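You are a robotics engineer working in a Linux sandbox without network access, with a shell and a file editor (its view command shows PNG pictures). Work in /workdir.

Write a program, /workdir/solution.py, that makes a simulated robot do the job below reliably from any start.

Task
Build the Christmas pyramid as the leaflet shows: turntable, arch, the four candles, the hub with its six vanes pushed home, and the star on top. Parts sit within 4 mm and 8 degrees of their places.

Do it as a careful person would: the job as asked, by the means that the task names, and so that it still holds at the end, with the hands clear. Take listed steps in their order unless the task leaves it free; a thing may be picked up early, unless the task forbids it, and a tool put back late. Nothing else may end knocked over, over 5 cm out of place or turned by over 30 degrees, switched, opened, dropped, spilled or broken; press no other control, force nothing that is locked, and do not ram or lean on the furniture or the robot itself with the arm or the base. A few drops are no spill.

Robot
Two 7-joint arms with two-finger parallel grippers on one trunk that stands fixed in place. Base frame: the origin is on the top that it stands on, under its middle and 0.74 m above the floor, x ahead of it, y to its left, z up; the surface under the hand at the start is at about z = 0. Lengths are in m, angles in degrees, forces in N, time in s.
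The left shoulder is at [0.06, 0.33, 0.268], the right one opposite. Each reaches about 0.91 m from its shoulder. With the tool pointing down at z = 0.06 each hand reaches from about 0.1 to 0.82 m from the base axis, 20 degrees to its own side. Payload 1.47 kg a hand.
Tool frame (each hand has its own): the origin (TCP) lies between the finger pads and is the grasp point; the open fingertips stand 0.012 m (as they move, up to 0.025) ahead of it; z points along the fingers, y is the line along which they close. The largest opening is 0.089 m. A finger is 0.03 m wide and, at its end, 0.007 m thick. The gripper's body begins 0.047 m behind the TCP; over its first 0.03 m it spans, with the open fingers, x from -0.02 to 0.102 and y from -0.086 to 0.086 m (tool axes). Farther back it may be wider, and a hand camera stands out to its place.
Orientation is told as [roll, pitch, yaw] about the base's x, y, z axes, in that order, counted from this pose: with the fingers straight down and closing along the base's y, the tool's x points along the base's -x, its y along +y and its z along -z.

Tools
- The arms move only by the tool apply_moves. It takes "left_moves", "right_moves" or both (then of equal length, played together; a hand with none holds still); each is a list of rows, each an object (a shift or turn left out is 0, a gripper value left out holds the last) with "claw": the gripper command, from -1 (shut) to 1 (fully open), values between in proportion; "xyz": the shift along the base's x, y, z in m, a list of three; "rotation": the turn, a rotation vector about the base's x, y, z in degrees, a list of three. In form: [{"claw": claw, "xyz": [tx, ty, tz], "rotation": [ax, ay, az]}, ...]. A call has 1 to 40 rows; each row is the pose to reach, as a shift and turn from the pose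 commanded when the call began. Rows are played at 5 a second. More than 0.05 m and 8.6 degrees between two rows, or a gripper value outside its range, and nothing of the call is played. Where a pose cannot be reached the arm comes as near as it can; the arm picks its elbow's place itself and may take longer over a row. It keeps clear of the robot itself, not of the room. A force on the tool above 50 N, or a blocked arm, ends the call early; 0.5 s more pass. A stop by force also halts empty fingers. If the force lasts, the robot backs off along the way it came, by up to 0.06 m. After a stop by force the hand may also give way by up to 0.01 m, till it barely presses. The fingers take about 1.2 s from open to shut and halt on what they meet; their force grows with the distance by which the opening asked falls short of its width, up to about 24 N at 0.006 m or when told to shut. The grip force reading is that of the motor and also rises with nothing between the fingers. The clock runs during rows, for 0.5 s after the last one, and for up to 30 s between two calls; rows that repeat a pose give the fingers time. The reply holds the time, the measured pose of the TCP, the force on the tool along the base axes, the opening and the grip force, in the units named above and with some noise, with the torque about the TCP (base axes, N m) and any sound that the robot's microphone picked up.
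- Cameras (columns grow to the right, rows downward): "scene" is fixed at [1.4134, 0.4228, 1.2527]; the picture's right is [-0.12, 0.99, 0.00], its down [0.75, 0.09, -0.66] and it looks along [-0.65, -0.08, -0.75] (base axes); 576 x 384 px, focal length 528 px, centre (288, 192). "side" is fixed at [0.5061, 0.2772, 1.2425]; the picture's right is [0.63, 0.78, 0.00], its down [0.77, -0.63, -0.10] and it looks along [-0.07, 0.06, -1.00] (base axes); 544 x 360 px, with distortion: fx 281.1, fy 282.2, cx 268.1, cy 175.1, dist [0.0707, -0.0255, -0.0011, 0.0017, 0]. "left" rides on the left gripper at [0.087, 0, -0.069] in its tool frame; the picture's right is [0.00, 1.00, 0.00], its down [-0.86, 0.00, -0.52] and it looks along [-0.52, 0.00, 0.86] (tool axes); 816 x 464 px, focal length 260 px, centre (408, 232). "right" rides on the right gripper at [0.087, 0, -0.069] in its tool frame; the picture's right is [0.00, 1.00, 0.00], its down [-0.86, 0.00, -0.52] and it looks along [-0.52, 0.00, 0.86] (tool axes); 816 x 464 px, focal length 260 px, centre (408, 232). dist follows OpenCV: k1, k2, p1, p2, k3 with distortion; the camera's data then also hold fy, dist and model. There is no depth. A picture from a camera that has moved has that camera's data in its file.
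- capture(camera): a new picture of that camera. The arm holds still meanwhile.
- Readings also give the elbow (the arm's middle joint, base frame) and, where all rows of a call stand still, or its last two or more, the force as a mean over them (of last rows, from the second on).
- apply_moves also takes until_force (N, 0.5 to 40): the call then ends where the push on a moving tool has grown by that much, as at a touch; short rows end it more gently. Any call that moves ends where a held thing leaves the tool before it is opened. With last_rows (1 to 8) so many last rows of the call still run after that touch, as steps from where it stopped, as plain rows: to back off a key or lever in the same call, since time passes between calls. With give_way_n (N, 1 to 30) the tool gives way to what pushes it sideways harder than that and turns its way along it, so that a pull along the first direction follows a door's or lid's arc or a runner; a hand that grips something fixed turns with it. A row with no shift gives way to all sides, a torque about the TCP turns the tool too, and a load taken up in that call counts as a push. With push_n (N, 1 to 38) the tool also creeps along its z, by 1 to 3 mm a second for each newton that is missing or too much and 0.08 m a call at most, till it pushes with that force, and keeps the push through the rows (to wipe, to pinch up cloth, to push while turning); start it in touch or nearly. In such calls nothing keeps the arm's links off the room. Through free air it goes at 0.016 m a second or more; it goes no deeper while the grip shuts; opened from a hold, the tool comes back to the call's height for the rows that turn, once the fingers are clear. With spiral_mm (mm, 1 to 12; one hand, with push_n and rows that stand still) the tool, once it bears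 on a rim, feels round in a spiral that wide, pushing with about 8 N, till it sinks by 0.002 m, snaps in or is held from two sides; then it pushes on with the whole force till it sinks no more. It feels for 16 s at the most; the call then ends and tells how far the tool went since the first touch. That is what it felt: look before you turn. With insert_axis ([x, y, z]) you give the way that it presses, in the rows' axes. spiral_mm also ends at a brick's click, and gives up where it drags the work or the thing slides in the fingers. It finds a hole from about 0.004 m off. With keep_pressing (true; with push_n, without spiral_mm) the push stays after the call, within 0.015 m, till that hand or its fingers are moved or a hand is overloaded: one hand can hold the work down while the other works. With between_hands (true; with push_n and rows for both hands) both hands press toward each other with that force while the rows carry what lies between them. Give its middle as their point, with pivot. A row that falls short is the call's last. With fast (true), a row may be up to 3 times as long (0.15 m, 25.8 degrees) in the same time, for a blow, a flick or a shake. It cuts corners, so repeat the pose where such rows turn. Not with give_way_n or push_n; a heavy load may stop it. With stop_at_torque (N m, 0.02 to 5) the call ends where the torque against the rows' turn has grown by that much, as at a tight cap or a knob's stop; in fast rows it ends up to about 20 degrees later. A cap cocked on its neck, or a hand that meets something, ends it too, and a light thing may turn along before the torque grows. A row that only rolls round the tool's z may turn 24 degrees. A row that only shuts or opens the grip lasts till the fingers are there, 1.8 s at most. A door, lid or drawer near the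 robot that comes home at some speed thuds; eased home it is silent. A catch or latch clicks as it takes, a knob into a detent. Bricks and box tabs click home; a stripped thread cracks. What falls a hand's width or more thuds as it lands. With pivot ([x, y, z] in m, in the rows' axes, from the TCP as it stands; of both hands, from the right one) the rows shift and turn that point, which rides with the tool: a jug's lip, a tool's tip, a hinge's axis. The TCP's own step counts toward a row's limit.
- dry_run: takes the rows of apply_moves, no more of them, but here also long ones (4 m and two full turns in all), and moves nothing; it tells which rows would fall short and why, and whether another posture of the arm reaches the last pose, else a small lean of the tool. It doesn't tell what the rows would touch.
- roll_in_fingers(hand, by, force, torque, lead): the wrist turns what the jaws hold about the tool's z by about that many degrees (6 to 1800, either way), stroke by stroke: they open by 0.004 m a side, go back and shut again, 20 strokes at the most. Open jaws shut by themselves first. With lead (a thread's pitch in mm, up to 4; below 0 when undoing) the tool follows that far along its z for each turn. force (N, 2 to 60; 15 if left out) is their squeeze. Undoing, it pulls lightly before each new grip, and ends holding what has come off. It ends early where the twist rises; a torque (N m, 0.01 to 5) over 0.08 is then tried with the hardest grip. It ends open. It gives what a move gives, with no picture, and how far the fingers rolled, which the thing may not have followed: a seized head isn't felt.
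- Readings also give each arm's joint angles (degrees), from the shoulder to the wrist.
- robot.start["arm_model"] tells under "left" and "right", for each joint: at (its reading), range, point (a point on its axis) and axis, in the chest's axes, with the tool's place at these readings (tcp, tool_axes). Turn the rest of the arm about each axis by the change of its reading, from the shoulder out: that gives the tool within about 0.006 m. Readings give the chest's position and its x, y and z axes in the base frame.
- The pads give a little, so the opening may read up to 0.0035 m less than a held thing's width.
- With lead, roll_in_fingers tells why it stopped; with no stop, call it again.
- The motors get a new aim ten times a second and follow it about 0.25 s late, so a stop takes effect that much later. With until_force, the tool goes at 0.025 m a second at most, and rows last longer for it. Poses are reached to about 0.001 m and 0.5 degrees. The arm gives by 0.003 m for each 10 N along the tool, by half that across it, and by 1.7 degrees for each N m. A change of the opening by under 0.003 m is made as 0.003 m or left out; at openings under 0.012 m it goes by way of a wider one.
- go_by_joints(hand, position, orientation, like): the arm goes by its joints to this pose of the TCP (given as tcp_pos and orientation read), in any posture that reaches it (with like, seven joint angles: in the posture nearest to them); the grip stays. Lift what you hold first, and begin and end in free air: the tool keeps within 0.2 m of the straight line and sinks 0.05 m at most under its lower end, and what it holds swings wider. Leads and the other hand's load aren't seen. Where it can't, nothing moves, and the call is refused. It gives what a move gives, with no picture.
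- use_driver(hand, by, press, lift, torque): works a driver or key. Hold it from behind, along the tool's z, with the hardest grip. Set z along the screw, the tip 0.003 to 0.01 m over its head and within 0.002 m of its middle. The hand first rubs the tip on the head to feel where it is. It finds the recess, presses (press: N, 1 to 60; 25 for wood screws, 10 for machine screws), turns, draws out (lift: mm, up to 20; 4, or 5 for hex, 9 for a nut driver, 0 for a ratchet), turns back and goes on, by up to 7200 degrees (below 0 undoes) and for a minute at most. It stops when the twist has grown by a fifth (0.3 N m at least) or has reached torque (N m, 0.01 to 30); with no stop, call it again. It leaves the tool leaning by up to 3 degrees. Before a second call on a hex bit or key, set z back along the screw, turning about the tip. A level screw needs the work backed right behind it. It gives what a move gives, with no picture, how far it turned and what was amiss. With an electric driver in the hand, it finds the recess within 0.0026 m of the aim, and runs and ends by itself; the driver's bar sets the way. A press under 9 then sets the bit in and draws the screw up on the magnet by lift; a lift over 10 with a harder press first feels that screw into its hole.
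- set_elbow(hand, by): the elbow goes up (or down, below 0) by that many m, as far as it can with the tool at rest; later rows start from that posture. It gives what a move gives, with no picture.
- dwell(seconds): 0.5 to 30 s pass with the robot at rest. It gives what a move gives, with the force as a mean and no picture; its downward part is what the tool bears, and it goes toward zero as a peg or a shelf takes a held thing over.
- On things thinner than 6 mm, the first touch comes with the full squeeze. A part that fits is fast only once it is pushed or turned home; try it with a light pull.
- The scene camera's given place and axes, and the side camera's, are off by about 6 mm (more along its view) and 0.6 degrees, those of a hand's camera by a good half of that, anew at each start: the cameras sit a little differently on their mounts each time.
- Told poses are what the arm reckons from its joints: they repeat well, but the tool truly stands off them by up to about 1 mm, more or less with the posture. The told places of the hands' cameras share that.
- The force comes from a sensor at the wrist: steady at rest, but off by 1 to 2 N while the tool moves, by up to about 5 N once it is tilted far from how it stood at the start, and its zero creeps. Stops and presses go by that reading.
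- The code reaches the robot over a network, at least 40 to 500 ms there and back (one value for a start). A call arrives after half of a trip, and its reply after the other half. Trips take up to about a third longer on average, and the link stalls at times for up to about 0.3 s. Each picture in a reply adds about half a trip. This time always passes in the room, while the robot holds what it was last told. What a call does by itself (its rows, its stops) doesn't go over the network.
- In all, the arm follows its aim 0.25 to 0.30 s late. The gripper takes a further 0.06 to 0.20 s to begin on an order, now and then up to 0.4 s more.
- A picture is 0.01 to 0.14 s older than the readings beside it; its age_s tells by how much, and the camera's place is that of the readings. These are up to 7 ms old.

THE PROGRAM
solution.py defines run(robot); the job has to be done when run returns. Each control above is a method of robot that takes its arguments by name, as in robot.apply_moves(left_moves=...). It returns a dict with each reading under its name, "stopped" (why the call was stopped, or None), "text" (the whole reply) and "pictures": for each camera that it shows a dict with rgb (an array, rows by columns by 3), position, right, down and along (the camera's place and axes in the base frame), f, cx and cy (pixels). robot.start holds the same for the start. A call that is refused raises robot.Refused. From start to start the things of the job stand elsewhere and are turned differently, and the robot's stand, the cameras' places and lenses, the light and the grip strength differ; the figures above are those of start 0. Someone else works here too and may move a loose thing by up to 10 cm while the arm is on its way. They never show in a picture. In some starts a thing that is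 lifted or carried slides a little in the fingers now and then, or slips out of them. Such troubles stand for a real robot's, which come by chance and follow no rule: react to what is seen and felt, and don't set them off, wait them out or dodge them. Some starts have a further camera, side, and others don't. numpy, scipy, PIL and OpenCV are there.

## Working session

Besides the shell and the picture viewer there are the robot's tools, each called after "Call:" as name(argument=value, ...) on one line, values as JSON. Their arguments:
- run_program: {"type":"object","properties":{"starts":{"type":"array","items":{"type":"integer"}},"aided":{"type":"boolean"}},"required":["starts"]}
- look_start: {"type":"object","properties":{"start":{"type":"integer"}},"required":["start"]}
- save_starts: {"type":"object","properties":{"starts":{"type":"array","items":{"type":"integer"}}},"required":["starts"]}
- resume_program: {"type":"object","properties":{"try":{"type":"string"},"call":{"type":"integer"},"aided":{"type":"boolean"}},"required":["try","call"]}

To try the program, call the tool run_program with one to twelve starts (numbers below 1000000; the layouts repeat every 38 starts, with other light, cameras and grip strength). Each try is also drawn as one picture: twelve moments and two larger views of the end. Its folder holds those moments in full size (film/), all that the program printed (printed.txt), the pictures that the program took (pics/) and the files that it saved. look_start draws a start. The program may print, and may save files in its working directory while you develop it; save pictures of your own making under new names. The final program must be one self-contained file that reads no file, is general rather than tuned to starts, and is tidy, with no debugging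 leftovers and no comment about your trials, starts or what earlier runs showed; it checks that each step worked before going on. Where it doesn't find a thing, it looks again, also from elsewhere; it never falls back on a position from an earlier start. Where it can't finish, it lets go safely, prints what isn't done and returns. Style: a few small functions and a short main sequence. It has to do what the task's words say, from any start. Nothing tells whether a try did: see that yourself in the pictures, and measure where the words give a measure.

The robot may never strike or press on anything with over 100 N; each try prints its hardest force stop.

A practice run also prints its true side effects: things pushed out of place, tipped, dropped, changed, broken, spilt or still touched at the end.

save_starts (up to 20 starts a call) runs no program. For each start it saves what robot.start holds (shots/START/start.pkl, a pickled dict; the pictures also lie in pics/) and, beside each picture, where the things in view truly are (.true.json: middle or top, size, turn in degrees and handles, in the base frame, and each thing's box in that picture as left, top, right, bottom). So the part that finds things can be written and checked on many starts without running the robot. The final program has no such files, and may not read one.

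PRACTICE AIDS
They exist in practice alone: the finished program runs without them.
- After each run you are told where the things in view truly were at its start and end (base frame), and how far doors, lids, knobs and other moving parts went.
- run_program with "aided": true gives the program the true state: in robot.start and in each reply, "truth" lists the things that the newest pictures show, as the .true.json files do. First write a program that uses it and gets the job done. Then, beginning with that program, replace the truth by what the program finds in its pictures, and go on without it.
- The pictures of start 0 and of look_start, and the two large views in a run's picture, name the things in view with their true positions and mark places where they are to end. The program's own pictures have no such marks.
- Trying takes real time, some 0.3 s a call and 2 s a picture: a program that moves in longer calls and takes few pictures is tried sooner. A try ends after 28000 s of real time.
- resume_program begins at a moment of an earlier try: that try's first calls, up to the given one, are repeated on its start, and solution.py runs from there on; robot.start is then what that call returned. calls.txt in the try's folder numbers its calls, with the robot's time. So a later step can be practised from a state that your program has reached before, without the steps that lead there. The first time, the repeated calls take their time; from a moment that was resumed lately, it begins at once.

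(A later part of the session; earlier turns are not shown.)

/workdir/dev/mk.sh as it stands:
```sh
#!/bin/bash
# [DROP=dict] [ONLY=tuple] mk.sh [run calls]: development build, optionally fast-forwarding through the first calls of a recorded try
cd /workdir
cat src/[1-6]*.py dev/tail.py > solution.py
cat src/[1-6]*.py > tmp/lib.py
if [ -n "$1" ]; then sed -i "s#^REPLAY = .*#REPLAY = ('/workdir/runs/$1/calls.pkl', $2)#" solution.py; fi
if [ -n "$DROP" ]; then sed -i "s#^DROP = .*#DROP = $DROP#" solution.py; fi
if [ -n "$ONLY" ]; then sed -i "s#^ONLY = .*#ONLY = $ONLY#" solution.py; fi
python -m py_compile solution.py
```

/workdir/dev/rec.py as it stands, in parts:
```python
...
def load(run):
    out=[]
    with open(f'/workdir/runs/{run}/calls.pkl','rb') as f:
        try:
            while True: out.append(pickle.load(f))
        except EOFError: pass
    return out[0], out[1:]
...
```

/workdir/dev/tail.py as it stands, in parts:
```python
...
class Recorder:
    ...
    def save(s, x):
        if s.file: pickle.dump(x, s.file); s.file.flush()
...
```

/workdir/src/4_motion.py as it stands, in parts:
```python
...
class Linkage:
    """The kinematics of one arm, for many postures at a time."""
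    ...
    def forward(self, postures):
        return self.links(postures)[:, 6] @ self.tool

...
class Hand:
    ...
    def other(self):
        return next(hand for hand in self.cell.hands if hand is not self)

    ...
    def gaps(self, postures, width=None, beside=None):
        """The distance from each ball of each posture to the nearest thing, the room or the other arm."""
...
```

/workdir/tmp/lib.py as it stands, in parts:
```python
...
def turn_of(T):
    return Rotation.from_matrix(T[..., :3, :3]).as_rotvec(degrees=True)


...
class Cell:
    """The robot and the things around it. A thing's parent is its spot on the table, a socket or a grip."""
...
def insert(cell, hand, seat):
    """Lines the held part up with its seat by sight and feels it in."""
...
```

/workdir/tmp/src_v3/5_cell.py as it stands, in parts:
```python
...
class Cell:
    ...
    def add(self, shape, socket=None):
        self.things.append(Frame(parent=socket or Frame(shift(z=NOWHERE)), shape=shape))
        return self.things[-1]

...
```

```bash
cd /workdir; cat dev/fake.py; python3 -c "
import pickle
s=pickle.load(open('shots/0/start.pkl','rb'))
print(s['arm_model']['left']); print(s['arm_model']['right']['range'])"
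```

```text
# kinematic stand-in: true places, no pictures; checks that the planner finds its way in every layout
import sys,time,pickle,io,contextlib,traceback; sys.path.insert(0,'/workdir/dev'); sys.path.insert(0,'/workdir/tmp')
import lib; from lib import *; from truth import truth
np.set_printoptions(precision=1, suppress=True, linewidth=200)
class Fake:
    class Refused(Exception): pass
    def __init__(s,k):
        s.start=pickle.load(open(f'/workdir/shots/{k}/start.pkl','rb')); s.k=k; s.t=0; s.n=0; s.worst=[]
        s.L={h:Linkage(s.start,h) for h in('left','right')}; s.q={h:np.array(s.start[h+'_joint angles']) for h in s.L}; s.w={h:88.7 for h in s.L}
        s.start={**s.start,**s.reply()}
    def reply(s):
        r={'stopped':None}
        for h in s.L:
            T=s.L[h].forward(s.q[h])[0]
            r[h+'_tcp_pos']=T[:3,3]/1000; r[h+'_orientation']=Rotation.from_matrix((T@DOWN)[:3,:3]).as_euler('xyz',degrees=True); r[h+'_joint angles']=s.q[h]; r[h+'_width']=s.w[h]/1000; r[h+'_force']=[0,0,0]
        return r
    def go_by_joints(s,hand,position,orientation,like):
        s.t+=np.abs(s.q[hand]-like).max()/45+1; s.n+=1; s.q[hand]=np.array(like)
        if VERB: print('     go',hand,np.round(like),np.array(position)*1000)
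        return s.reply()
    def apply_moves(s,**kw):
        for h in s.L:
            rows=kw.get(h+'_moves',[]); T0=s.L[h].forward(s.q[h])[0]
            for r in rows:
                if 'claw' in r: s.w[h]=(r['claw']+1)/2*89 or WIDTH[0]
                if 'xyz' in r:
                    c=T0[:3,3]+np.array(kw.get('pivot',(0,0,0)))*1000; G=pose(c+np.array(r['xyz'])*1000,r['rotation'])@shift(*-c)@T0
                    q,ok=s.L[h].inverse(G,s.q[h]); s.q[h]=q[0]
                    if not ok[0]: s.worst.append('short '+h)
            s.t+=len(rows)*.2+.25
        s.n+=1
        return s.reply()
WIDTH=[0]; take0=lib.take
def take(hand,part,grasp): WIDTH[0]=grasp.grip.width; take0(hand,part,grasp)
lib.take=take
def survey(self):
    T=truth(self.robot.k); self.robot.cell=self
    T.setdefault('pyramid base',[{'centre':[.364,.201] if self.robot.k==23 else [.4,.237],'yaw':45,'foot_top_z':[0]}]); T.setdefault('leaflet',[{'centre':[.64,.781],'yaw':53,'foot_top_z':[0]}])
    f=lambda t:shift(*(np.array(t['centre'][:2])*1000),t['foot_top_z'][0]*1000)@turn(z=t['yaw'])
    for hand in self.hands:
        for x,y,yaw in SURVEY[hand.name]:
            if not list(self.views_from([(hand,x,y,yaw)])): print('{noview',hand.name,x,y,yaw)
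    for thing in self.loose:
        n=NAMES[thing.shape]
        if thing.shape is RACK:
            P=np.array([t['centre'] for t in T['pyramid vane']])*1000; yaw=T['pyramid vane'][0]['yaw']+90; thing.parent.local=shift(*P.mean(0)[:2])@turn(z=yaw)
        elif thing.shape is BLOCK:
            P=np.array([t['centre'] for t in T['pyramid candle']])*1000; thing.parent.local=shift(*P.mean(0)[:2])@turn(z=T['pyramid candle'][0]['yaw'])
        elif thing.shape is BOARD:
            thing.parent.local=f(T['pyramid arch'][0])@shift(0,-45,-12)
        else: thing.parent.local=f(T[[k for k in T if k.endswith(n)][0]][0])
    self.table=np.array([(996,600),(852,744),(380,920),(-20,520),(-100,280),(-84,-248),(-20,-304),(156,-328),(996,520)],np.float32)
    if hasattr(self,'surveyed'): self.surveyed()
Cell.survey=survey; Cell.check=Cell.glance=lambda *a,**k:[]; Hand.look=lambda s:1
VERB='-v' in sys.argv
if __name__=='__main__':
  for k in map(int,[a for a in sys.argv[1:] if a!='-v']):
    r=Fake(k); t=time.time(); out=io.StringIO(); err=''
    try:
        with contextlib.redirect_stdout(sys.stdout if VERB else out): lib.run(r)
    except Exception: err=traceback.format_exc()
    L=out.getvalue().split('\n')
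    print(k,f'{time.time()-t:.0f}s sim {r.t:.0f} n {r.n}',' '.join(l.split()[1][:2]+l.split()[2][0].upper()+l.split()[3]+('' if l.split()[5]=='0' else '/'+l.split()[5])+('' if l.split()[7]=='0' else '*') for l in L if l.startswith('choose')),'W',max([int(l.split()[1]) for l in L if l.startswith('   watch')]+[0]),list(dict.fromkeys(l[:60] for l in L if l.startswith(('{no','Not','Trying')))),set(r.worst) or '',err,flush=True)
{'at': [-46.64, -14.2, 25.38, 127.96, 6.61, 64.97, 155.32], 'range': [[-175.0, 175.0], [-116.0, 118.0], [-175.0, 175.0], [-3.0, 181.0], [-175.0, 175.0], [-95.0, 178.0], [-175.0, 175.0]], 'point': [[0.06, 0.33, 0.0], [0.06, 0.33, 0.0], [0.0107, 0.2778, 0.2841], [0.0586, 0.2957, 0.2957], [0.3738, 0.4312, 0.2211], [0.3738, 0.4312, 0.2211], [0.443, 0.4632, 0.1242]], 'axis': [[0.0, 0.0, -1.0], [-0.727, 0.6866, 0.0], [0.1684, 0.1783, -0.9695], [-0.3716, 0.9224, 0.1051], [-0.8234, -0.3798, 0.4216], [-0.4185, 0.9082, 0.0007], [-0.0011, -0.0013, 1.0]], 'slides': [False, False, False, False, False, False, False], 'tcp': [0.4431, 0.4634, -0.0256], 'tool_axes': [[-1.0, -0.0011, -0.0011], [-0.0011, 1.0, 0.0013], [0.0011, 0.0013, -1.0]]}
[[-175.0, 175.0], [-116.0, 118.0], [-175.0, 175.0], [-3.0, 181.0], [-175.0, 175.0], [-95.0, 178.0], [-175.0, 175.0]]
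```

```bash
cd /workdir; cat dev/rec.py; dev/mk.sh; cat > tmp/r2.py <<'E'
import sys,glob,os,pickle; sys.path.insert(0,'/workdir/dev'); sys.path.insert(0,'/workdir/tmp')
from rec import *; from lib import *
out=[]
for d in sorted(glob.glob('runs/0[123]*')):
    run=os.path.basename(d)
    if not os.path.exists(d+'/calls.pkl'): continue
    try: start,calls=load(run)
    except Exception as e: print(run,e); continue
    state=start; n=0
    for name,kw,rep in calls:
        if name=='go_by_joints' and kw.get('like') is not None:
            h=kw['hand']; o='left' if h=='right' else 'right'
            out.append(dict(run=run,n=n,h=h,like=np.array(kw['like']),frm=np.array(state[h+'_joint angles']),other=np.array(state[o+'_joint angles']),w=state[h+'_width']*1000,
              got=None if isinstance(rep,str) else np.array(rep[h+'_joint angles']),txt=rep if isinstance(rep,str) else rep['stopped'],pos=kw['position'],ori=kw['orientation'],dt=None if isinstance(rep,str) else rep['time_s']-state['time_s']))
        if not isinstance(rep,str):
            n+=1
            if 'left_width' in rep: state=rep
pickle.dump(out,open('tmp/gos.pkl','wb')); print(len(out))
E
time python tmp/r2.py
```

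```text
import pickle, numpy as np
def load(run):
    out=[]
    with open(f'/workdir/runs/{run}/calls.pkl','rb') as f:
        try:
            while True: out.append(pickle.load(f))
        except EOFError: pass
    return out[0], out[1:]
def pics(run):
    start,calls=load(run)
    return [(h,start['pictures'][h]) for h in('left','right')]+[(kw['camera'],rep['pictures'][kw['camera']]) for n,kw,rep in calls if n=='capture']
def truths(run):
    start,calls=load(run); T={}
    for rep in [start]+[c[2] for c in calls if not isinstance(c[2],str)]:
        for t in rep.get('truth',[]): T.setdefault(t['name'],{})[str(t['centre'])]=t
    return {k:list(v.values()) for k,v in T.items()}
3403
real	0m5.797s
user	0m1.928s
sys	0m2.198s
```

```bash
cd /workdir; cat > tmp/r3.py <<'E'
import pickle,numpy as np,sys
from collections import Counter
np.set_printoptions(precision=0,suppress=True,linewidth=220)
G=pickle.load(open('tmp/gos.pkl','rb'))
print(Counter(g['txt'] for g in G))
ok=[g for g in G if g['got'] is not None]
dev=np.array([np.abs(g['got']-g['like']).max() for g in ok]); print(np.histogram(dev,[0,1,2,4,6,8,12,20,40,400]))
for g,d in zip(ok,dev):
    if d>8: print('DEV',g['run'],g['n'],g['h'],'like',g['like'],'got',g['got'],'from',g['frm'],g['txt'])
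seen=set()
for g in G:
    if g['got'] is None:
        k=(g['run'],tuple(np.round(g['like']/3)))
        if k in seen: continue
        seen.add(k)
        print('REF',g['run'],g['n'],g['h'][0],g['like'],'from',g['frm'],np.array(g['pos'])*1000,g['txt'][:20])
E
python tmp/r3.py | cut -c1-230
```

```text
Counter({None: 3220, 'it found no way there; nothing moved': 170, 'stopped (left hand): the arm was blocked (forearm on something outside); the commanded pose is now the measured one': 8, 'stopped (left hand): the held thing left 
(array([1607,  794,  569,  117,   62,   69,   11,    0,    4]), array([  0,   1,   2,   4,   6,   8,  12,  20,  40, 400]))
DEV 018_start50 10 right like [  44.    7.    0.   93.   -0.   80. -156.] got [  36.    7.    9.   93.   -1.   80. -155.] from [  -8.  -30.   -1.  118.   -0.   92. -119.] None
DEV 018_start57 11 right like [  44.    7.    0.   93.   -0.   80. -156.] got [  36.    8.    9.   93.   -1.   80. -155.] from [  -8.  -30.   -2.  118.   -0.   92. -119.] None
DEV 019_start2 12 right like [ 47.   5.   0.  96.  -0.  79. 127.] got [ 39.   5.   9.  96.  -1.  79. 128.] from [  -8.  -30.   -2.  118.   -1.   92. -119.] None
DEV 019_start38 12 right like [ 47.   5.   0.  97.   0.  79. 127.] got [ 39.   4.   9.  97.  -1.  79. 128.] from [  -8.  -30.   -2.  118.   -1.   92. -119.] None
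DEV 022_start114 13 right like [ 47.   5.   0.  96.   0.  79. 127.] got [ 37.   5.  11.  96.  -1.  79. 128.] from [  -8.  -30.   -2.  118.   -1.   92. -119.] None
DEV 022_start114 126 right like [  71.   -1.    1.  127.  -14.   38. -142.] got [  63.   -0.   10.  127.  -15.   38. -142.] from [  -8.  -30.   -1.  118.   -1.   92. -120.] None
DEV 022_start114 165 left like [ 58.  -3.  -1. 145.  -0.  37. -21.] got [ 49.  -2.   8. 145.   1.  37. -22.] from [ 42. -18.   0. 131.  -0.  67. -19.] None
DEV 022_start114 174 right like [ 55.   0.  -1.  96.   7.  67. 157.] got [ 38.   0.  15.  96.   7.  66. 157.] from [  -8.  -30.   -1.  118.   -1.   92. -119.] None
DEV 022_start114 372 left like [ 77.  -0.  -1. 143.  35.  31. -88.] got [ 69.  -0.   7. 143.  35.  31. -88.] from [ 23. -30.  -0. 118.  -0.  92.  32.] None
DEV 022_start114 416 right like [  85.   -6.   -4.  113.  -40.   58. -104.] got [  76.   -6.    4.  113.  -39.   57. -105.] from [-11. -30.   0. 118.   0.  92.  85.] None
DEV 022_start116 130 left like [ 13.   2.  -0. 133.  -1.  47. -31.] got [  1.   2.  12. 133.  -2.  47. -30.] from [-12.   1.  -1.  91.   1.  88.  62.] None
DEV 022_start116 179 right like [ 82.   2.   1. 105. -41.  63. -96.] got [ 70.   2.  13. 105. -42.  63. -95.] from [  -8.  -30.   -1.  118.   -1.   92. -119.] None
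DEV 022_start137 34 right like [  75.  -12.   -0.  117.  -11.   71. -108.] got [-10. -30.   0. 118.   0.  92.  28.] from [-10. -30.   0. 118.   0.  92.  28.] stopped (left hand): the held thing left the tool; the commanded pose is
DEV 022_start149 92 left like [-26.  -2.  -0. 135.  -0.  47. 140.] got [-16.  -2. -10. 135.  -0.  47. 140.] from [ -1. -17.   3. 151.   1.  46. 136.] None
DEV 022_start149 184 right like [ 82.   3.   1. 105. -41.  63. -95.] got [ 71.   3.  12. 104. -41.  64. -95.] from [  -8.  -30.   -2.  118.   -1.   92. -119.] None
DEV 024_start116 12 right like [ 47.   5.  -0.  96.   0.  79. 127.] got [ 40.   5.   8.  96.  -1.  79. 128.] from [  -8.  -30.   -1.  118.   -1.   92. -119.] None
DEV 024_start116 42 right like [ 79.  -7.  -0. 123.  -0.  64.  26.] got [ 70.  -7.   9. 123.   1.  64.  25.] from [42. 36.  0. 70. 20. 75. 82.] None
DEV 024_start116 169 right like [ 55.   0.  -2.  96.   8.  67. 156.] got [ 45.   1.   8.  95.   7.  67. 156.] from [  -8.  -30.   -2.  118.   -1.   92. -119.] None
DEV 024_start137 128 right like [  57.    3.    0.  123.   -7.   35. -163.] got [  48.    3.    9.  123.   -8.   35. -162.] from [  -8.  -30.   -2.  118.   -1.   92. -119.] None
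DEV 024_start137 141 left like [-14.  -2.  -0. 109.  -0.  74.   1.] got [ -4.  -2.  -9. 108.  -0.  74.   1.] from [ 13.  -4.   6. 140.   1.  44. -27.] None
DEV 024_start202 12 right like [ 47.   5.  -0.  96.  -0.  79. 127.] got [ 38.   5.  10.  96.  -1.  79. 128.] from [  -8.  -30.   -1.  118.   -1.   92. -119.] None
DEV 024_start202 176 right like [ 55.   0.  -1.  96.   7.  66. 157.] got [ 44.   0.   9.  96.   7.  66. 157.] from [  -8.  -30.   -2.  118.   -1.   92. -119.] None
DEV 024_start205 13 right like [ 47.   5.   0.  96.   0.  79. 127.] got [ 38.   5.  10.  96.  -1.  79. 128.] from [  -8.  -30.   -1.  118.   -0.   92. -119.] None
DEV 024_start205 191 right like [ 82.   2.   1. 105. -41.  63. -95.] got [ 70.   2.  14. 105. -42.  64. -95.] from [  -8.  -30.   -2.  118.   -1.   92. -119.] None
DEV 024_start205 402 right like [ 83.   2.   1. 103. -40.  65. -97.] got [ 75.   2.   9. 103. -40.  66. -97.] from [ 36. -30.   0. 118.   0.  92. -41.] None
DEV 024_start211 19 right like [ 70.  -1.   0. 115.   0.  66.  32.] got [ 57.  -1.  13. 115.  -0.  66.  32.] from [ 48. -16.   1. 118.   0.  78.  29.] None
DEV 024_start211 26 right like [ 61.  -4.   3. 102.   0.  83.  23.] got [ 53.  -4.  11. 102.   1.  83.  22.] from [ 56.   0.  14. 117.   0.  63.  32.] None
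DEV 024_start211 53 left like [ 150. -103.  -34.  153.  -42.  125.  -33.] got [140. -97. -36. 154. -40. 118. -41.] from [148. -89. -28. 141. -34. 123. -37.] None
DEV 024_start211 112 right like [  71.   -1.    1.  127.  -14.   38. -142.] got [  63.   -0.    9.  127.  -14.   38. -142.] from [  -8.  -30.   -1.  118.   -1.   92. -119.] None
DEV 024_start211 185 right like [ 82.   2.   1. 106. -41.  63. -96.] got [ 72.   2.  11. 106. -41.  63. -96.] from [  -8.  -30.   -1.  118.   -0.   92. -120.] None
DEV 024_start212 106 right like [  71.   -0.    1.  127.  -14.   38. -142.] got [  63.   -0.   10.  127.  -14.   38. -142.] from [  -8.  -30.   -2.  118.   -1.   92. -119.] None
DEV 024_start212 178 right like [ 82.   2.   1. 106. -41.  63. -96.] got [ 71.   2.  12. 106. -41.  63. -95.] from [  -8.  -30.   -1.  118.   -1.   92. -119.] None
DEV 024_start214 12 right like [ 47.   5.   0.  96.   0.  79. 127.] got [ 38.   4.  10.  96.  -1.  79. 128.] from [  -8.  -30.   -2.  118.   -1.   92. -119.] None
DEV 024_start218 14 right like [ 47.   5.   0.  96.   0.  79. 127.] got [ 38.   5.  10.  96.  -1.  79. 128.] from [  -9.  -30.   -1.  118.   -0.   92. -120.] None
DEV 024_start218 130 left like [-18.   2.  -0. 131.   0.  47. -13.] got [ -7.   2. -12. 131.   0.  47. -14.] from [  9. -10.   3. 119.   0.  70. -33.] None
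DEV 026_start219 12 right like [ 47.   5.  -0.  96.  -0.  79. 127.] got [ 38.   5.  10.  96.  -1.  79. 128.] from [  -8.  -30.   -1.  118.   -1.   92. -119.] None
DEV 026_start219 103 left like [ 13.   1.  -1. 134.  -0.  45. -32.] got [  2.   1.  11. 134.  -1.  45. -32.] from [-10.   5.  -4.  87.   0.  88.  61.] None
DEV 026_start219 174 right like [ 55.   0.  -1.  96.   7.  67. 156.] got [ 40.   0.  14.  96.   7.  66. 156.] from [  -8.  -30.   -2.  118.   -0.   92. -119.] None
DEV 026_start219 326 left like [-21.  11.  -5.  95.  24. 116. 155.] got [ -4.  16.  -2. 105.  -7.  69.  90.] from [ -8.  22.   1. 105.   1.  54.  43.] stopped (left hand): the held thing left the tool; the commanded pose is now th
DEV 026_start220 12 right like [ 47.   5.   0.  96.   0.  79. 127.] got [ 37.   5.  11.  96.  -1.  79. 128.] from [  -8.  -30.   -1.  118.   -0.   92. -119.] None
DEV 026_start220 19 right like [ 65.   1.  -0. 112.   0.  66.  32.] got [ 55.   2.  10. 112.  -0.  67.  33.] from [ 48. -16.   0. 118.   0.  78.  29.] None
DEV 026_start220 43 right like [ 78.  -2.   0. 117.   0.  65.  46.] got [ 68.  -2.  11. 117.   0.  65.  45.] from [ 64.  -5.   4. 102.   0.  83.  30.] None
DEV 026_start220 164 left like [ 44.   4.  -1. 138.   0.  38.  66.] got [ 35.   4.   7. 138.  -1.  38.  67.] from [ -3. -26.   4. 115.   2.  90. 136.] None
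DEV 026_start222 12 right like [ 47.   5.   0.  96.   0.  79. 127.] got [ 38.   5.  10.  96.  -1.  79. 128.] from [  -8.  -30.   -1.  118.   -1.   92. -119.] None
DEV 026_start222 132 left like [ 13.   2.  -0. 133.  -1.  46. -31.] got [ -3.   2.  16. 133.  -2.  46. -30.] from [-12.   8.   2.  83.   1.  89.  73.] None
DEV 026_start223 13 right like [ 47.   4.   0.  96.  -0.  79. 127.] got [ 40.   5.   8.  96.  -1.  79. 128.] from [  -8.  -30.   -2.  118.   -1.   92. -119.] None
DEV 026_start223 179 right like [ 52.   0.   1.  96.   8.  67. 155.] got [ 40.   0.  12.  96.   8.  67. 155.] from [  -8.  -30.   -2.  118.   -1.   92. -119.] None
DEV 026_start223 385 right like [ 35.   4.  -2. 100.  40.  68.  95.] got [28.  5.  6. 99. 40. 68. 95.] from [-10. -30.  -0. 118.  -0.  92.  16.] None
DEV 026_start224 12 right like [ 47.   5.   0.  96.  -0.  79. 127.] got [ 39.   5.   9.  96.  -1.  79. 128.] from [  -8.  -30.   -1.  118.   -1.   92. -119.] None
DEV 026_start224 32 right like [ 54.   5.  -0. 120.  11.  38. 152.] got [ 45.   5.   9. 120.   9.  37. 153.] from [-10. -30.  -0. 118.   0.  92.  29.] None
DEV 026_start224 174 right like [ 55.   0.  -1.  96.   7.  67. 157.] got [ 41.   0.  13.  96.   7.  66. 157.] from [  -8.  -30.   -2.  118.   -1.   92. -119.] None
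DEV 026_start225 13 right like [ 47.   5.   0.  96.  -0.  79. 127.] got [ 38.   4.  10.  96.  -1.  79. 128.] from [  -8.  -30.   -1.  118.   -1.   92. -119.] None
DEV 026_start225 31 right like [ 54.   5.  -1. 120.  11.  38. 151.] got [ 44.   5.  10. 120.  10.  38. 152.] from [-10. -30.  -0. 118.   0.  92.  29.] None
DEV 026_start226 159 left like [-16.  -1.  -1. 134.  -0.  47. -31.] got [ -4.  -1. -12. 134.   0.  47. -31.] from [ 10. -10.   2. 119.   1.  70. -33.] None
DEV 026_start227 112 right like [  71.   -1.    1.  127.  -14.   38. -142.] got [  63.   -0.   10.  127.  -14.   38. -143.] from [  -8.  -30.   -1.  118.   -0.   92. -119.] None
DEV 026_start227 150 left like [ -6.  -3.  -1. 136.  -0.  46. -48.] got [  3.  -3. -11. 136.  -0.  46. -48.] from [ 13.  -9.   0. 118.  -0.  71. -32.] None
DEV 026_start228 387 left like [ 77.  -2.  -2. 143.  33.  33. -88.] got [ 68.  -2.   7. 143.  34.  33. -88.] from [ 20. -30.   0. 118.   0.  92.  30.] None
DEV 026_start229 122 left like [ 13.   2.  -0. 133.  -2.  46. -31.] got [ -1.   2.  14. 133.  -2.  46. -30.] from [-11.   8.  -1.  82.   1.  90.  60.] None
DEV 026_start229 356 left like [-19.  -6. -24.  85.  -1.  79.  94.] got [-28.  -6. -17.  85.   0.  79.  93.] from [-10.  36.   2.  83.   0.  62.  61.] None
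DEV 026_start230 123 left like [ 13.   2.  -0. 133.  -1.  46. -32.] got [ -0.   2.  13. 133.  -1.  46. -32.] from [-13.   1.   0.  92.   1.  88.  62.] None
DEV 026_start230 351 left like [-20.  13. -14.  93.  27. 119. 149.] got [ -8.  28.   7.  90.  -7.  74. 103.] from [-10.  35.  16.  86. -10.  60.  79.] stopped (left hand): the held thing left the tool; the commanded pose is now th
DEV 028_start232 13 right like [ 47.   5.   0.  96.  -0.  79. 127.] got [ 38.   5.  10.  96.  -1.  79. 128.] from [  -8.  -30.   -1.  118.   -1.   92. -119.] None
DEV 028_start232 166 left like [ 38.   2.  -0. 127.  -0.  51. 112.] got [ 29.   2.   8. 127.  -0.  51. 112.] from [-26. -34.   4. 134. -10.  70. 152.] None
DEV 028_start232 176 right like [ 82.   2.   1. 106. -41.  62. -96.] got [ 72.   1.  12. 106. -42.  62. -95.] from [ -9. -30.  -1. 118.  -0.  92. -85.] None
DEV 028_start24 108 left like [ 13.   2.  -0. 133.  -1.  46. -32.] got [  4.   2.   8. 133.  -1.  46. -31.] from [-10.  -2.  -5.  95.   1.  87.  81.] None
DEV 028_start24 183 right like [ 82.   2.   1. 105. -41.  63. -96.] got [ 70.   2.  14. 105. -42.  63. -95.] from [  -8.  -30.   -1.  118.   -1.   92. -119.] None
DEV 028_start69 13 right like [ 47.   5.   0.  96.  -0.  79. 127.] got [ 38.   5.   9.  96.  -1.  79. 128.] from [  -8.  -30.   -1.  118.   -1.   92. -119.] None
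DEV 028_start69 44 right like [ 73.  -4.   0. 119.  -0.  65.  20.] got [ 63.  -4.  10. 119.   1.  64.  19.] from [57.  7.  2. 85. -1. 89. 16.] None
DEV 028_start69 177 right like [ 83.   2.   1. 106. -41.  62. -96.] got [ 72.   2.  11. 106. -42.  62. -96.] from [  -8.  -30.   -1.  118.   -1.   92. -119.] None
DEV 028_start69 397 right like [ 55.  -1.  -1.  94.   6.  69. 162.] got [ 45.  -1.   9.  94.   6.  69. 162.] from [-10. -30.  -0. 118.  -0.  92.  18.] None
DEV 029_start233 13 right like [ 47.   5.   0.  96.  -0.  79. 127.] got [ 39.   5.   9.  96.  -1.  79. 128.] from [  -8.  -30.   -1.  118.   -1.   92. -119.] None
DEV 029_start233 76 left like [-10.   1.  -3. 107.  12.  93. 105.] got [ -2.   1. -11. 107.  12.  93. 105.] from [  4.  12.  -0. 120.  -0.  49.  54.] None
DEV 029_start234 14 right like [ 47.   5.  -0.  96.  -0.  79. 127.] got [ 38.   5.  10.  96.  -1.  79. 128.] from [  -8.  -30.   -1.  118.   -0.   92. -120.] None
DEV 029_start234 56 right like [ 47.   5.  -0.  96.  -0.  79. 127.] got [ 39.   5.   9.  96.  -1.  79. 128.] from [-10. -30.  -0. 118.   0.  92.  29.] None
DEV 029_start234 72 right like [ 47.   5.   0.  96.  -0.  79. -53.] got [ 38.   5.  10.  96.  -1.  79. -52.] from [-10. -30.  -0. 118.   0.  92.  30.] None
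DEV 030_start236 13 right like [ 47.   5.  -0.  96.  -0.  79. 127.] got [ 38.   4.  10.  97.  -1.  79. 128.] from [  -8.  -30.   -1.  118.   -1.   92. -119.] None
DEV 030_start236 87 right like [ 47.   5.   0.  96.  -0.  79. -53.] got [ 37.   4.  11.  97.  -1.  79. -52.] from [-10. -30.   0. 118.   0.  92.  29.] None
DEV 030_start237 19 right like [ 70.  -1.   0. 115.   0.  66.  21.] got [ 58.  -1.  12. 115.   0.  66.  21.] from [ 49. -16.   0. 118.   0.  78.  29.] None
DEV 030_start237 76 right like [ 47.   5.   0.  96.  -0.  79. -53.] got [ 39.   4.   9.  97.  -1.  79. -52.] from [-10. -30.  -0. 118.   0.  92.  29.] None
DEV 030_start238 23 left like [-47. -97.  16. 144.  55. 108.  56.] got [-14. -61.  13. 113.  11. 116.  27.] from [-35. -56.  16.  97.  20. 136. -11.] stopped (left hand): the arm was blocked (forearm on something outside); the com
DEV 030_start238 72 right like [ 47.   5.  -0.  96.   0.  79. 127.] got [ 39.   5.   9.  96.  -1.  79. 128.] from [ -9. -30.  -0. 118.  -0.  92. -12.] None
DEV 030_start239 13 right like [ 47.   5.   0.  96.   0.  79. 127.] got [ 39.   5.   9.  96.  -1.  79. 128.] from [  -8.  -30.   -1.  118.   -1.   92. -119.] None
DEV 030_start239 156 right like [ 47.   5.   0.  96.   0.  79. 127.] got [ 39.   5.   9.  96.  -1.  79. 128.] from [ -9. -30.  -1. 118.  -0.  92. -31.] None
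DEV 030_start239 172 right like [ 47.   5.   0.  96.  -0.  79. -53.] got [ 38.   5.   9.  96.  -1.  79. -52.] from [-10. -30.  -0. 118.   0.  92.  29.] None
REF 019_start38 37 r [ 82.  10.  -0. 102.   0.  67.  34.] from [66. -2.  5. 97. -0. 85.  9.] [134. 191. 239.] it found no way ther
REF 019_start38 44 r [82.  9. -0. 92.  0. 78. 34.] from [ 70. -18.   3.  83.   1. 115.  19.] [134. 191. 309.] it found no way ther
REF 019_start38 45 r [82. 12. -0. 76.  0. 92. 34.] from [ 69.  -4.   5.  53.   0. 131.  20.] [134. 191. 389.] it found no way ther
REF 019_start57 39 r [ 80.   6.  -0. 107.   0.  66.  40.] from [57.  7.  4. 84. -1. 90. 15.] [152. 167. 239.] it found no way ther
REF 019_start57 47 r [80.  5. -0. 98.  0. 77. 40.] from [ 74. -30.   3. 118.   2.  92.  37.] [152. 167. 309.] it found no way ther
REF 022_start149 275 l [-29.  58. -11.  74.  50. 145. 151.] from [ -40.   19.   44.   91.    5.   84. -114.] [454. 426. 196.] it found no way ther
REF 024_start137 215 l [-16.  72.  -7.  38.  54. 153. 169.] from [ 1. 30. -1. 67.  0. 83. 37.] [517. 331. 212.] it found no way ther
REF 024_start202 376 r [ 76. -11.  -1. 125.  16.  63. -87.] from [ 59.  55.   3.  25.  -3. 102.  14.] [119.  98. 262.] it found no way ther
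REF 024_start205 20 r [ 85.   0.   0. 116.   0.  64. 135.] from [ 48. -16.   1. 118.   0.  78.  29.] [102. 140. 236.] it found no way ther
REF 024_start205 26 r [ 85.   0.  -0. 116.   0.  64.  45.] from [ 77. -23.   2. 108.   1.  95. 120.] [102. 140. 236.] it found no way ther
REF 024_start218 54 l [ -17.  -77.   20.  160.   32.  112. -141.] from [   2.  -30.   -0.  118.    0.   92. -141.] [150. 215. 237.] it found no way ther
REF 024_start218 367 l [-29.   8.  -6. 105.  24. 115. 147.] from [ -28.   42.   44.   71.  -16.   93. -143.] [377. 419. 284.] it found no way ther
REF 026_start219 279 l [-32.  34. -36.  64.  64. 168. 155.] from [ -7.  55. -24.  71.  52. 146. 150.] [368. 515. 464.] it found no way ther
REF 026_start220 256 l [-4. 65.  5. 30. -4. 85. 51.] from [-35. -30.   0. 118.   0.  92. 120.] [770. 363. 149.] it found no way ther
REF 026_start220 262 l [  -3.   65.    0.   30.   -0.   86. -130.] from [ -8. -30.  -0. 118.  -0.  92. -22.] [770. 363. 149.] it found no way ther
REF 026_start222 20 l [ -30. -102.   30.  158.   34.  120.   -4.] from [-33. -30.  -1. 118.  -1.  92. -79.] [154. 222. 234.] it found no way ther
REF 026_start224 325 l [ -7.  57. -26.  69.  54. 146. 150.] from [-64. -22.  31.  99.  12.  65.  63.] [484. 336. 210.] it found no way ther
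REF 026_start225 208 l [-30.  39. -17.  97.  51. 129. 151.] from [-28.  29.  58.  63. -26. 100. -96.] [432. 434. 213.] it found no way ther
REF 026_start225 208 l [-32.  -0.  -8. 115.  26. 107. 150.] from [-28.  29.  58.  63. -26. 100. -96.] [364. 433. 278.] it found no way ther
REF 026_start225 301 l [-29.   8.  -6. 106.  24. 115. 147.] from [ -31.    7.   16.   61.   25.   51. -125.] [374. 420. 283.] it found no way ther
REF 026_start225 301 l [-35. -30.   0. 118.   0.  92. 147.] from [ -31.    7.   16.   61.   25.   51. -125.] [319. 509. 391.] it found no way ther
REF 026_start226 46 r [ 77.   6.  -0. 108.   0.  66.  58.] from [ 65. -30.   2. 118.   1.  92.  20.] [174. 159. 240.] it found no way ther
REF 026_start226 52 r [  77.    6.    0.  108.   -0.   66. -122.] from [  49.   10.  -13.   78.  -21.   83. -116.] [174. 159. 240.] it found no way ther
REF 026_start226 255 l [-22.  35. -15. 104.  52. 126. 150.] from [-70.   2.  45.  52.   6.  88.  62.] [433. 362. 211.] it found no way ther
REF 026_start226 395 l [ 81.  16.   3. 117. -21.  60. 134.] from [ 21. -30.   2. 118.   1.  92. 141.] [ 166. -123.  110.] it found no way ther
REF 026_start228 385 l [-31.  36. -39.  62.  66. 168. 154.] from [ -6.  57. -28.  69.  54. 147. 149.] [374. 521. 461.] it found no way ther
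REF 026_start229 202 l [-21.  11.  -5.  95.  24. 116. 155.] from [-36.  18.  32.  20.  -1.  72.  80.] [424. 397. 309.] it found no way ther
REF 026_start229 202 l [-20.   3.   5.  82.  12.  99. 117.] from [-36.  18.  32.  20.  -1.  72.  80.] [517. 401. 421.] it found no way ther
REF 026_start229 203 l [-16.  52. -11.  72.  47. 140. 155.] from [-19.  -5.  16.  69.  -0.  82.  80.] [482. 338. 213.] it found no way ther
REF 026_start229 373 l [-41.  32. -21.  64.  59. 166. 160.] from [-16.  53. -10.  71.  47. 140. 155.] [355. 523. 467.] it found no way ther
REF 028_start232 297 l [-22.  35. -15. 104.  52. 126. 150.] from [-68. -11.  28.  79.  14.  72.  63.] [433. 362. 211.] it found no way ther
REF 028_start232 370 l [-27.  34. -10. 105.  51. 124. 151.] from [-76.  10.  54.  41.  -0.  92.  74.] [431. 364. 210.] it found no way ther
REF 029_start233 33 l [-60.  -9.  58.  55.  55. 156. 165.] from [-18.  53. -12.  72.  49. 140. 156.] [220. 147. 624.] it found no way ther
REF 029_start235 32 l [-50. -29.  46.  90.  60. 156. 165.] from [-18.  52. -11.  73.  48. 139. 156.] [179.  87. 533.] it found no way ther
REF 030_start238 20 l [ -27. -100.   30.  158.   34.  118.  -15.] from [-33. -30.  -1. 118.  -1.  92. -79.] [154. 219. 236.] it found no way ther
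REF 030_start238 20 l [-31. -89.  24. 146.  27. 120. -16.] from [-33. -30.  -1. 118.  -1.  92. -79.] [154. 219. 306.] it found no way ther
REF 030_start238 22 l [ -48. -110.   28.  156.   36.  131.   27.] from [-34. -67.  17. 115.  21. 129. -13.] [154. 219. 236.] it found no way ther
REF 030_start238 23 l [-51. -97.  22. 144.  29. 130.  26.] from [-35. -56.  16.  97.  20. 136. -11.] [154. 219. 306.] it found no way ther
REF 030_start238 25 l [ -30. -101.   30.  158.   34.  120.   73.] from [-24. -23.  32.  91.  -0. 104.  15.] [154. 219. 236.] it found no way ther
```

```bash
cd /workdir; cat > tmp/r4.py <<'E'
import pickle,numpy as np,sys
sys.path.insert(0,'/workdir/dev'); sys.path.insert(0,'/workdir/tmp')
from rec import *; from lib import *
np.set_printoptions(precision=0,suppress=True,linewidth=220)
G=pickle.load(open('tmp/gos.pkl','rb'))
start=pickle.load(open('shots/0/start.pkl','rb')); L={h:Linkage(start,h) for h in('left','right')}
for g in G:
    if g['got'] is not None and g['txt']:
        l=L[g['h']]; a,b,m=(l.forward(g[k])[0] for k in('frm','like','got'))
        line=l.forward(np.linspace(g['frm'],g['like'],101)); d=norm(line[:,:3,3]-m[:3,3],axis=1); i=d.argmin()
        s=np.linspace(0,1,101); cl=a[:3,3]+s[:,None]*(b-a)[:3,3]; dc=norm(cl-m[:3,3],axis=1); j=dc.argmin()
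        ang=lambda A,B: norm(turn_of(A@inv(B)))
        print(g['run'],g['n'],g['h'][0],g['txt'][20:45],'dt',round(g['dt'],1),'a',a[:3,3],'b',b[:3,3],'m',m[:3,3],f'joint line: {i}% {d[i]:.0f}mm {ang(line[i],m):.0f}deg | cart {j}% {dc[j]:.0f}mm | turn {ang(a,m):.0f}+{ang(m,b):.0f}/{ang(a,b):.0f}')
        print('      ',g['frm'],g['got'],g['like'])
E
python tmp/r4.py | cut -c1-230
```

```text
019_start2 38 l  the arm was blocked; the dt 2.0 a [289. 115. 391.] b [141.  98. 240.] m [149.  96. 248.] joint line: 95% 2mm 1deg | cart 95% 3mm | turn 3+1/3
       [ 43. -30.   0. 118.   0.  92. -87.] [ 70. -46.  -0. 151.  -1.  76. -57.] [ 73. -48.  -2. 153.  -2.  74. -54.]
022_start116 51 l  the arm was blocked (for dt 6.4 a [318. 511. 391.] b [315. 319. 241.] m [318. 323. 244.] joint line: 98% 2mm 1deg | cart 98% 2mm | turn 146+4/142
       [ -35.  -30.   -0.  118.   -0.   92. -118.] [-17. -57.   5. 160.  21.  68. 111.] [-14. -58.   3. 162.  19.  67. 117.]
022_start137 34 r  the held thing left the  dt 1.3 a [ 369. -385.  390.] b [213.  82. 314.] m [ 369. -385.  390.] joint line: 0% 0mm 0deg | cart 0% 0mm | turn 0+136/136
       [-10. -30.   0. 118.   0.  92.  28.] [-10. -30.   0. 118.   0.  92.  28.] [  75.  -12.   -0.  117.  -11.   71. -108.]
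024_start116 51 l  the arm was blocked (for dt 6.3 a [319. 510. 391.] b [316. 319. 241.] m [319. 323. 243.] joint line: 98% 2mm 0deg | cart 98% 3mm | turn 145+4/141
       [ -34.  -30.   -1.  118.   -0.   92. -119.] [-17. -57.   5. 160.  21.  68. 110.] [-14. -58.   3. 161.  19.  67. 117.]
024_start137 56 l  the arm was blocked (for dt 3.1 a [318. 511. 391.] b [281. 284. 241.] m [286. 295. 256.] joint line: 92% 1mm 1deg | cart 94% 7mm | turn 35+4/39
       [-35. -30.  -0. 118.  -0.  92.  67.] [-20. -68.  11. 161.  25.  78. 114.] [-14. -71.   8. 165.  24.  75. 121.]
024_start202 50 l  the arm was blocked (for dt 2.2 a [318. 510. 391.] b [316. 320. 241.] m [317. 322. 243.] joint line: 98% 1mm 1deg | cart 98% 2mm | turn 22+1/23
       [-35. -30.   0. 118.   0.  92. 113.] [-14. -57.   2. 160.  18.  68. 118.] [-14. -58.   3. 162.  19.  67. 117.]
024_start205 70 l  the arm was blocked (for dt 6.8 a [318. 511. 391.] b [317. 320. 242.] m [318. 324. 243.] joint line: 98% 2mm 1deg | cart 98% 2mm | turn 145+3/142
       [ -36.  -30.    0.  118.    0.   92. -119.] [-17. -57.   4. 160.  21.  68. 111.] [-14. -58.   2. 161.  19.  67. 117.]
024_start211 398 l  the arm was blocked (for dt 2.8 a [318. 511. 391.] b [310. 311. 410.] m [311. 312. 409.] joint line: 99% 1mm 1deg | cart 100% 1mm | turn 23+1/23
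       [-35. -30.   0. 118.   0.  92. 120.] [-14. -54.   3. 132.  16.  89. 131.] [ -9. -54.  -0. 132.  14.  88. 133.]
024_start214 29 l  the held thing left the  dt 1.5 a [114. 176. 365.] b [110.  19. 391.] m [107.  42. 393.] joint line: 88% 1mm 1deg | cart 86% 7mm | turn 13+2/15
       [102. -63. -12. 137. -11. 106.  -4.] [ 85. -34.  -2. 120.  -2.  94.  -2.] [ 81. -30.   0. 118.   0.  92.  -2.]
024_start218 55 l  the arm was blocked (for dt 2.2 a [300. 284. 367.] b [236. 255. 332.] m [248. 260. 340.] joint line: 80% 1mm 1deg | cart 81% 2mm | turn 4+2/6
       [   0.  -42.    3.  128.    7.   97. -140.] [  -6.  -51.    9.  137.   14.  101. -141.] [  -8.  -54.   10.  139.   16.  102. -141.]
026_start219 326 l  the held thing left the  dt 2.7 a [606. 390. 129.] b [424. 396. 309.] m [551. 409. 167.] joint line: 30% 2mm 16deg | cart 26% 21mm | turn 45+91/133
       [ -8.  22.   1. 105.   1.  54.  43.] [ -4.  16.  -2. 105.  -7.  69.  90.] [-21.  11.  -5.  95.  24. 116. 155.]
026_start230 351 l  the held thing left the  dt 1.8 a [677. 305. 128.] b [419. 421. 315.] m [605. 370. 150.] joint line: 25% 5mm 8deg | cart 26% 44mm | turn 34+85/117
       [-10.  35.  16.  86. -10.  60.  79.] [ -8.  28.   7.  90.  -7.  74. 103.] [-20.  13. -14.  93.  27. 119. 149.]
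030_start238 23 l  the arm was blocked (for dt 3.1 a [155. 220. 525.] b [251. 159. 402.] m [187. 251. 492.] joint line: 7% 54mm 25deg | cart 18% 46mm | turn 30+56/81
       [-35. -56.  16.  97.  20. 136. -11.] [-14. -61.  13. 113.  11. 116.  27.] [-47. -97.  16. 144.  55. 108.  56.]
```

```bash
cd /workdir; cat > tmp/r5.py <<'E'
import pickle,numpy as np,sys
sys.path.insert(0,'/workdir/dev'); sys.path.insert(0,'/workdir/tmp')
from rec import *; from lib import *
np.set_printoptions(precision=0,suppress=True,linewidth=220)
G=pickle.load(open('tmp/gos.pkl','rb'))
class R: pass
R.start=pickle.load(open('shots/0/start.pkl','rb')); cell=Cell(R); H={h.name:h for h in cell.hands}
seen=set(); acc=[]
for g in G:
    h=H[g['h']]; h.other.posture=g['other']; h.width=g['w']
    gp=h.gaps(g['like'])[0]
    if g['got'] is None:
        k=(g['run'],tuple(np.round(g['like'][:6]/6)))
        if k in seen: continue
        seen.add(k)
        if g['like'][5]<125 or g['like'][1]<-60: print('REF',g['run'][:3],g['run'][9:],g['h'][0],g['like'],np.array(g['pos'])*1000,'gap',round(gp.min()),gp.argmin()+3,'way',round(h.gaps(np.linspace(g['frm'],g['like'],20)).min()),g['other'][:4])
    else: acc.append((gp.min(),gp.argmin()+3,g))
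for m,i,g in sorted(acc,key=lambda a:a[0])[:14]: print('ok ',g['run'][:3],g['run'][9:],g['h'][0],g['like'],np.array(g['pos'])*1000,'gap',round(m),i)
print('leaning')
seen=set()
for m,i,g in sorted(acc,key=lambda a:a[2]['like'][1]):
    k=tuple(np.round(g['like'][:4]/12))
    if g['like'][1]<-60 and k not in seen: seen.add(k); print('ok ',g['run'][:3],g['run'][9:],g['h'][0],g['like'],np.array(g['pos'])*1000,'gap',round(m),i)
E
python tmp/r5.py | cut -c1-170
```

```text
REF 019 38 r [ 82.  10.  -0. 102.   0.  67.  34.] [134. 191. 239.] gap -41 42 way -41 [-33. -30.  -1. 118.]
REF 019 38 r [82.  9. -0. 92.  0. 78. 34.] [134. 191. 309.] gap -35 42 way -35 [-33. -30.  -1. 118.]
REF 019 38 r [82. 12. -0. 76.  0. 92. 34.] [134. 191. 389.] gap 1 36 way 1 [-33. -30.  -1. 118.]
REF 019 57 r [ 80.   6.  -0. 107.   0.  66.  40.] [152. 167. 239.] gap -20 42 way -20 [-33. -30.  -1. 118.]
REF 019 57 r [80.  5. -0. 98.  0. 77. 40.] [152. 167. 309.] gap -7 42 way -7 [-33. -30.  -1. 118.]
REF 024 202 r [ 76. -11.  -1. 125.  16.  63. -87.] [119.  98. 262.] gap 37 19 way -11 [-35. -30.  -0. 118.]
REF 024 205 r [ 85.   0.   0. 116.   0.  64. 135.] [102. 140. 236.] gap -2 17 way -2 [-33. -30.  -2. 118.]
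REF 024 218 l [ -17.  -77.   20.  160.   32.  112. -141.] [150. 215. 237.] gap -22 6 way -28 [-11. -30.   1. 118.]
REF 024 218 l [-29.   8.  -6. 105.  24. 115. 147.] [377. 419. 284.] gap 72 3 way 24 [57. 46.  5. 48.]
REF 026 220 l [-4. 65.  5. 30. -4. 85. 51.] [770. 363. 149.] gap -14 5 way -14 [52. 43. 11. 54.]
REF 026 220 l [  -3.   65.    0.   30.   -0.   86. -130.] [770. 363. 149.] gap -17 5 way -17 [52. 42. 11. 54.]
REF 026 222 l [ -30. -102.   30.  158.   34.  120.   -4.] [154. 222. 234.] gap 15 42 way 11 [-10. -30.   0. 118.]
REF 026 225 l [-32.  -0.  -8. 115.  26. 107. 150.] [364. 433. 278.] gap 74 3 way 21 [58. 41.  2. 56.]
REF 026 225 l [-29.   8.  -6. 106.  24. 115. 147.] [374. 420. 283.] gap 73 3 way 73 [56. 45.  4. 49.]
REF 026 225 l [-35. -30.   0. 118.   0.  92. 147.] [319. 509. 391.] gap 53 3 way 53 [56. 45.  4. 49.]
REF 026 226 r [ 77.   6.  -0. 108.   0.  66.  58.] [174. 159. 240.] gap -1 42 way -1 [-34. -30.  -1. 118.]
REF 026 226 l [ 81.  16.   3. 117. -21.  60. 134.] [ 166. -123.  110.] gap -9 16 way -9 [-10. -30.  -0. 118.]
REF 026 229 l [-21.  11.  -5.  95.  24. 116. 155.] [424. 397. 309.] gap 69 26 way 66 [56. 42.  6. 56.]
REF 026 229 l [-20.   3.   5.  82.  12.  99. 117.] [517. 401. 421.] gap 74 3 way 66 [56. 42.  6. 56.]
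REF 028 232 l [-27.  34. -10. 105.  51. 124. 151.] [431. 364. 210.] gap 47 3 way 47 [57. 47.  6. 47.]
REF 030 238 l [ -27. -100.   30.  158.   34.  118.  -15.] [154. 219. 236.] gap 18 6 way 13 [-10. -30.   0. 118.]
REF 030 238 l [-31. -89.  24. 146.  27. 120. -16.] [154. 219. 306.] gap 31 6 way 13 [-10. -30.   0. 118.]
REF 030 238 l [ -48. -110.   28.  156.   36.  131.   27.] [154. 219. 236.] gap 14 42 way 14 [-10. -30.   0. 118.]
REF 030 238 l [-51. -97.  22. 144.  29. 130.  26.] [154. 219. 306.] gap 17 9 way 14 [-10. -30.   0. 118.]
REF 030 238 l [ -30. -101.   30.  158.   34.  120.   73.] [154. 219. 236.] gap 7 19 way 7 [-10. -30.   0. 118.]
ok  024 137 l [-14. -71.   8. 165.  24.  75. 121.] [281. 285. 241.] gap -40 6
ok  024 211 l [ -9. -54.  -0. 132.  14.  88. 133.] [310. 311. 410.] gap -32 6
ok  028 69 l [ 12. -44.   4. 152.  -5. 101. -15.] [193. 319. 232.] gap -27 6
ok  022 116 l [-14. -58.   3. 162.  19.  67. 117.] [315. 319. 241.] gap -27 6
ok  024 116 l [-14. -58.   3. 161.  19.  67. 117.] [316. 319. 241.] gap -27 6
ok  024 202 l [-14. -58.   3. 162.  19.  67. 117.] [316. 320. 241.] gap -27 6
ok  024 205 l [-14. -58.   2. 161.  19.  67. 117.] [317. 320. 241.] gap -26 6
ok  022 114 l [-14. -59.   4. 166.  21.  63. 115.] [313. 319. 210.] gap -25 6
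ok  022 149 l [-14. -58.   4. 166.  21.  62. 115.] [316. 320. 210.] gap -23 6
ok  026 220 l [-11.  38.  24.  71. -15.  74.  66.] [698. 269. 199.] gap -23 10
ok  024 218 l [  -8.  -54.   10.  139.   16.  102. -141.] [236. 255. 332.] gap -23 6
ok  024 202 l [-14. -57.   3. 166.  21.  62. 114.] [316. 321. 210.] gap -23 6
ok  024 211 l [-14. -57.   4. 166.  21.  62. 115.] [317. 321. 211.] gap -22 6
ok  026 222 l [-10.  25.  11.  98.  -5.  58.  54.] [636. 336. 150.] gap -22 10
leaning
ok  024 211 l [ 150. -103.  -34.  153.  -42.  125.  -33.] [156. 175. 239.] gap 38 3
ok  030 238 l [-47. -97.  16. 144.  55. 108.  56.] [251. 159. 402.] gap 37 3
ok  024 211 l [154. -92. -28. 141. -35. 126. -32.] [156. 175. 309.] gap 42 3
ok  026 225 l [130. -92. -31. 157. -34. 111. -23.] [134. 187. 240.] gap 27 43
ok  026 231 l [129. -88. -32. 157. -34. 107.  -2.] [130. 174. 238.] gap 40 3
ok  026 224 l [113. -83. -26. 161. -26. 101. -13.] [124. 189. 235.] gap 31 43
ok  026 225 l [134. -83. -25. 145. -27. 115. -22.] [134. 187. 310.] gap 36 3
ok  030 238 l [111. -80. -34. 155. -27. 109.  39.] [155. 218. 235.] gap 38 3
ok  026 227 l [110. -80. -18. 162. -18.  98. -21.] [ 93. 189. 239.] gap 26 43
ok  026 222 l [-38. -79.  19. 130.  23. 126.  -6.] [154. 222. 384.] gap 38 3
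ok  030 238 l [-34. -78.  19. 130.  23. 125. -16.] [154. 219. 386.] gap 38 3
ok  024 214 l [106. -77. -24. 164. -23.  92.   2.] [116. 175. 216.] gap 21 5
ok  024 214 l [107. -77. -22. 161. -21.  94. -28.] [115. 176. 235.] gap 26 5
ok  030 238 l [116. -72. -29. 142. -23. 113.  39.] [161. 208. 304.] gap 34 3
ok  030 238 l [109. -71. -29. 146. -22. 109.  34.] [158. 207. 285.] gap 31 3
ok  026 226 l [106. -71. -32. 155. -30.  92. 112.] [174. 159. 240.] gap 29 3
ok  024 137 l [-14. -71.   8. 165.  24.  75. 121.] [281. 285. 241.] gap -40 6
ok  024 214 l [105. -71. -17. 151. -16.  99.  -1.] [116. 175. 289.] gap 19 5
ok  026 222 l [ 123.  -69.  -42.  149.  -29.  110. -151.] [159. 199. 230.] gap 24 19
ok  026 225 l [132. -69. -20. 127. -21. 119. -27.] [134. 187. 403.] gap 28 3
ok  030 238 l [-38. -68.  17. 115.  21. 131.  73.] [155. 220. 455.] gap 29 3
ok  026 227 l [133. -67.   7. 120. -22. 128. -41.] [ 82. 255. 472.] gap 26 3
ok  024 202 l [-30. -66.  16. 134.  25.  94. 150.] [286. 266. 410.] gap 29 3
ok  030 238 l [ 149.  -66.  -41.  132.  -38.  104. -151.] [145.  62. 320.] gap 28 3
ok  022 114 l [112. -66. -16. 131. -16. 113. 147.] [131. 190. 388.] gap 27 3
ok  030 238 l [112. -66. -23. 132. -16. 119.  35.] [152. 217. 366.] gap 27 3
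ok  024 211 l [103. -65.  -7. 161. -24.  93. 116.] [133. 170. 236.] gap 14 5
ok  028 232 l [-59. -65.  42. 130.  39. 103. 153.] [336. 236. 320.] gap 19 5
ok  026 226 l [105. -64. -25. 141. -22. 100. 109.] [175. 158. 323.] gap 22 3
ok  028 24 l [  96.  -64.  -42.  130.  -39.  103. -116.] [338. 237. 320.] gap 11 5
ok  024 205 l [ 101.  -64.  -16.  159.  -14.   84. -106.] [102. 140. 236.] gap 13 5
ok  030 238 l [-40. -62.  17. 104.  21. 135.  73.] [154. 219. 496.] gap 21 3
```

```bash
cd /workdir; python3 -c "
from PIL import Image
a=Image.open('start0/pics/000_scene.png').convert('RGB'); b=Image.open('start0/pics/000_side.png').convert('RGB')
im=Image.new('RGB',(1152,768+720)); im.paste(a.resize((1152,768)),(0,0)); im.paste(b.resize((1088,720)),(0,768)); im.resize((864,1116)).save('tmp/a.png')"
```

```text
(no output)
```

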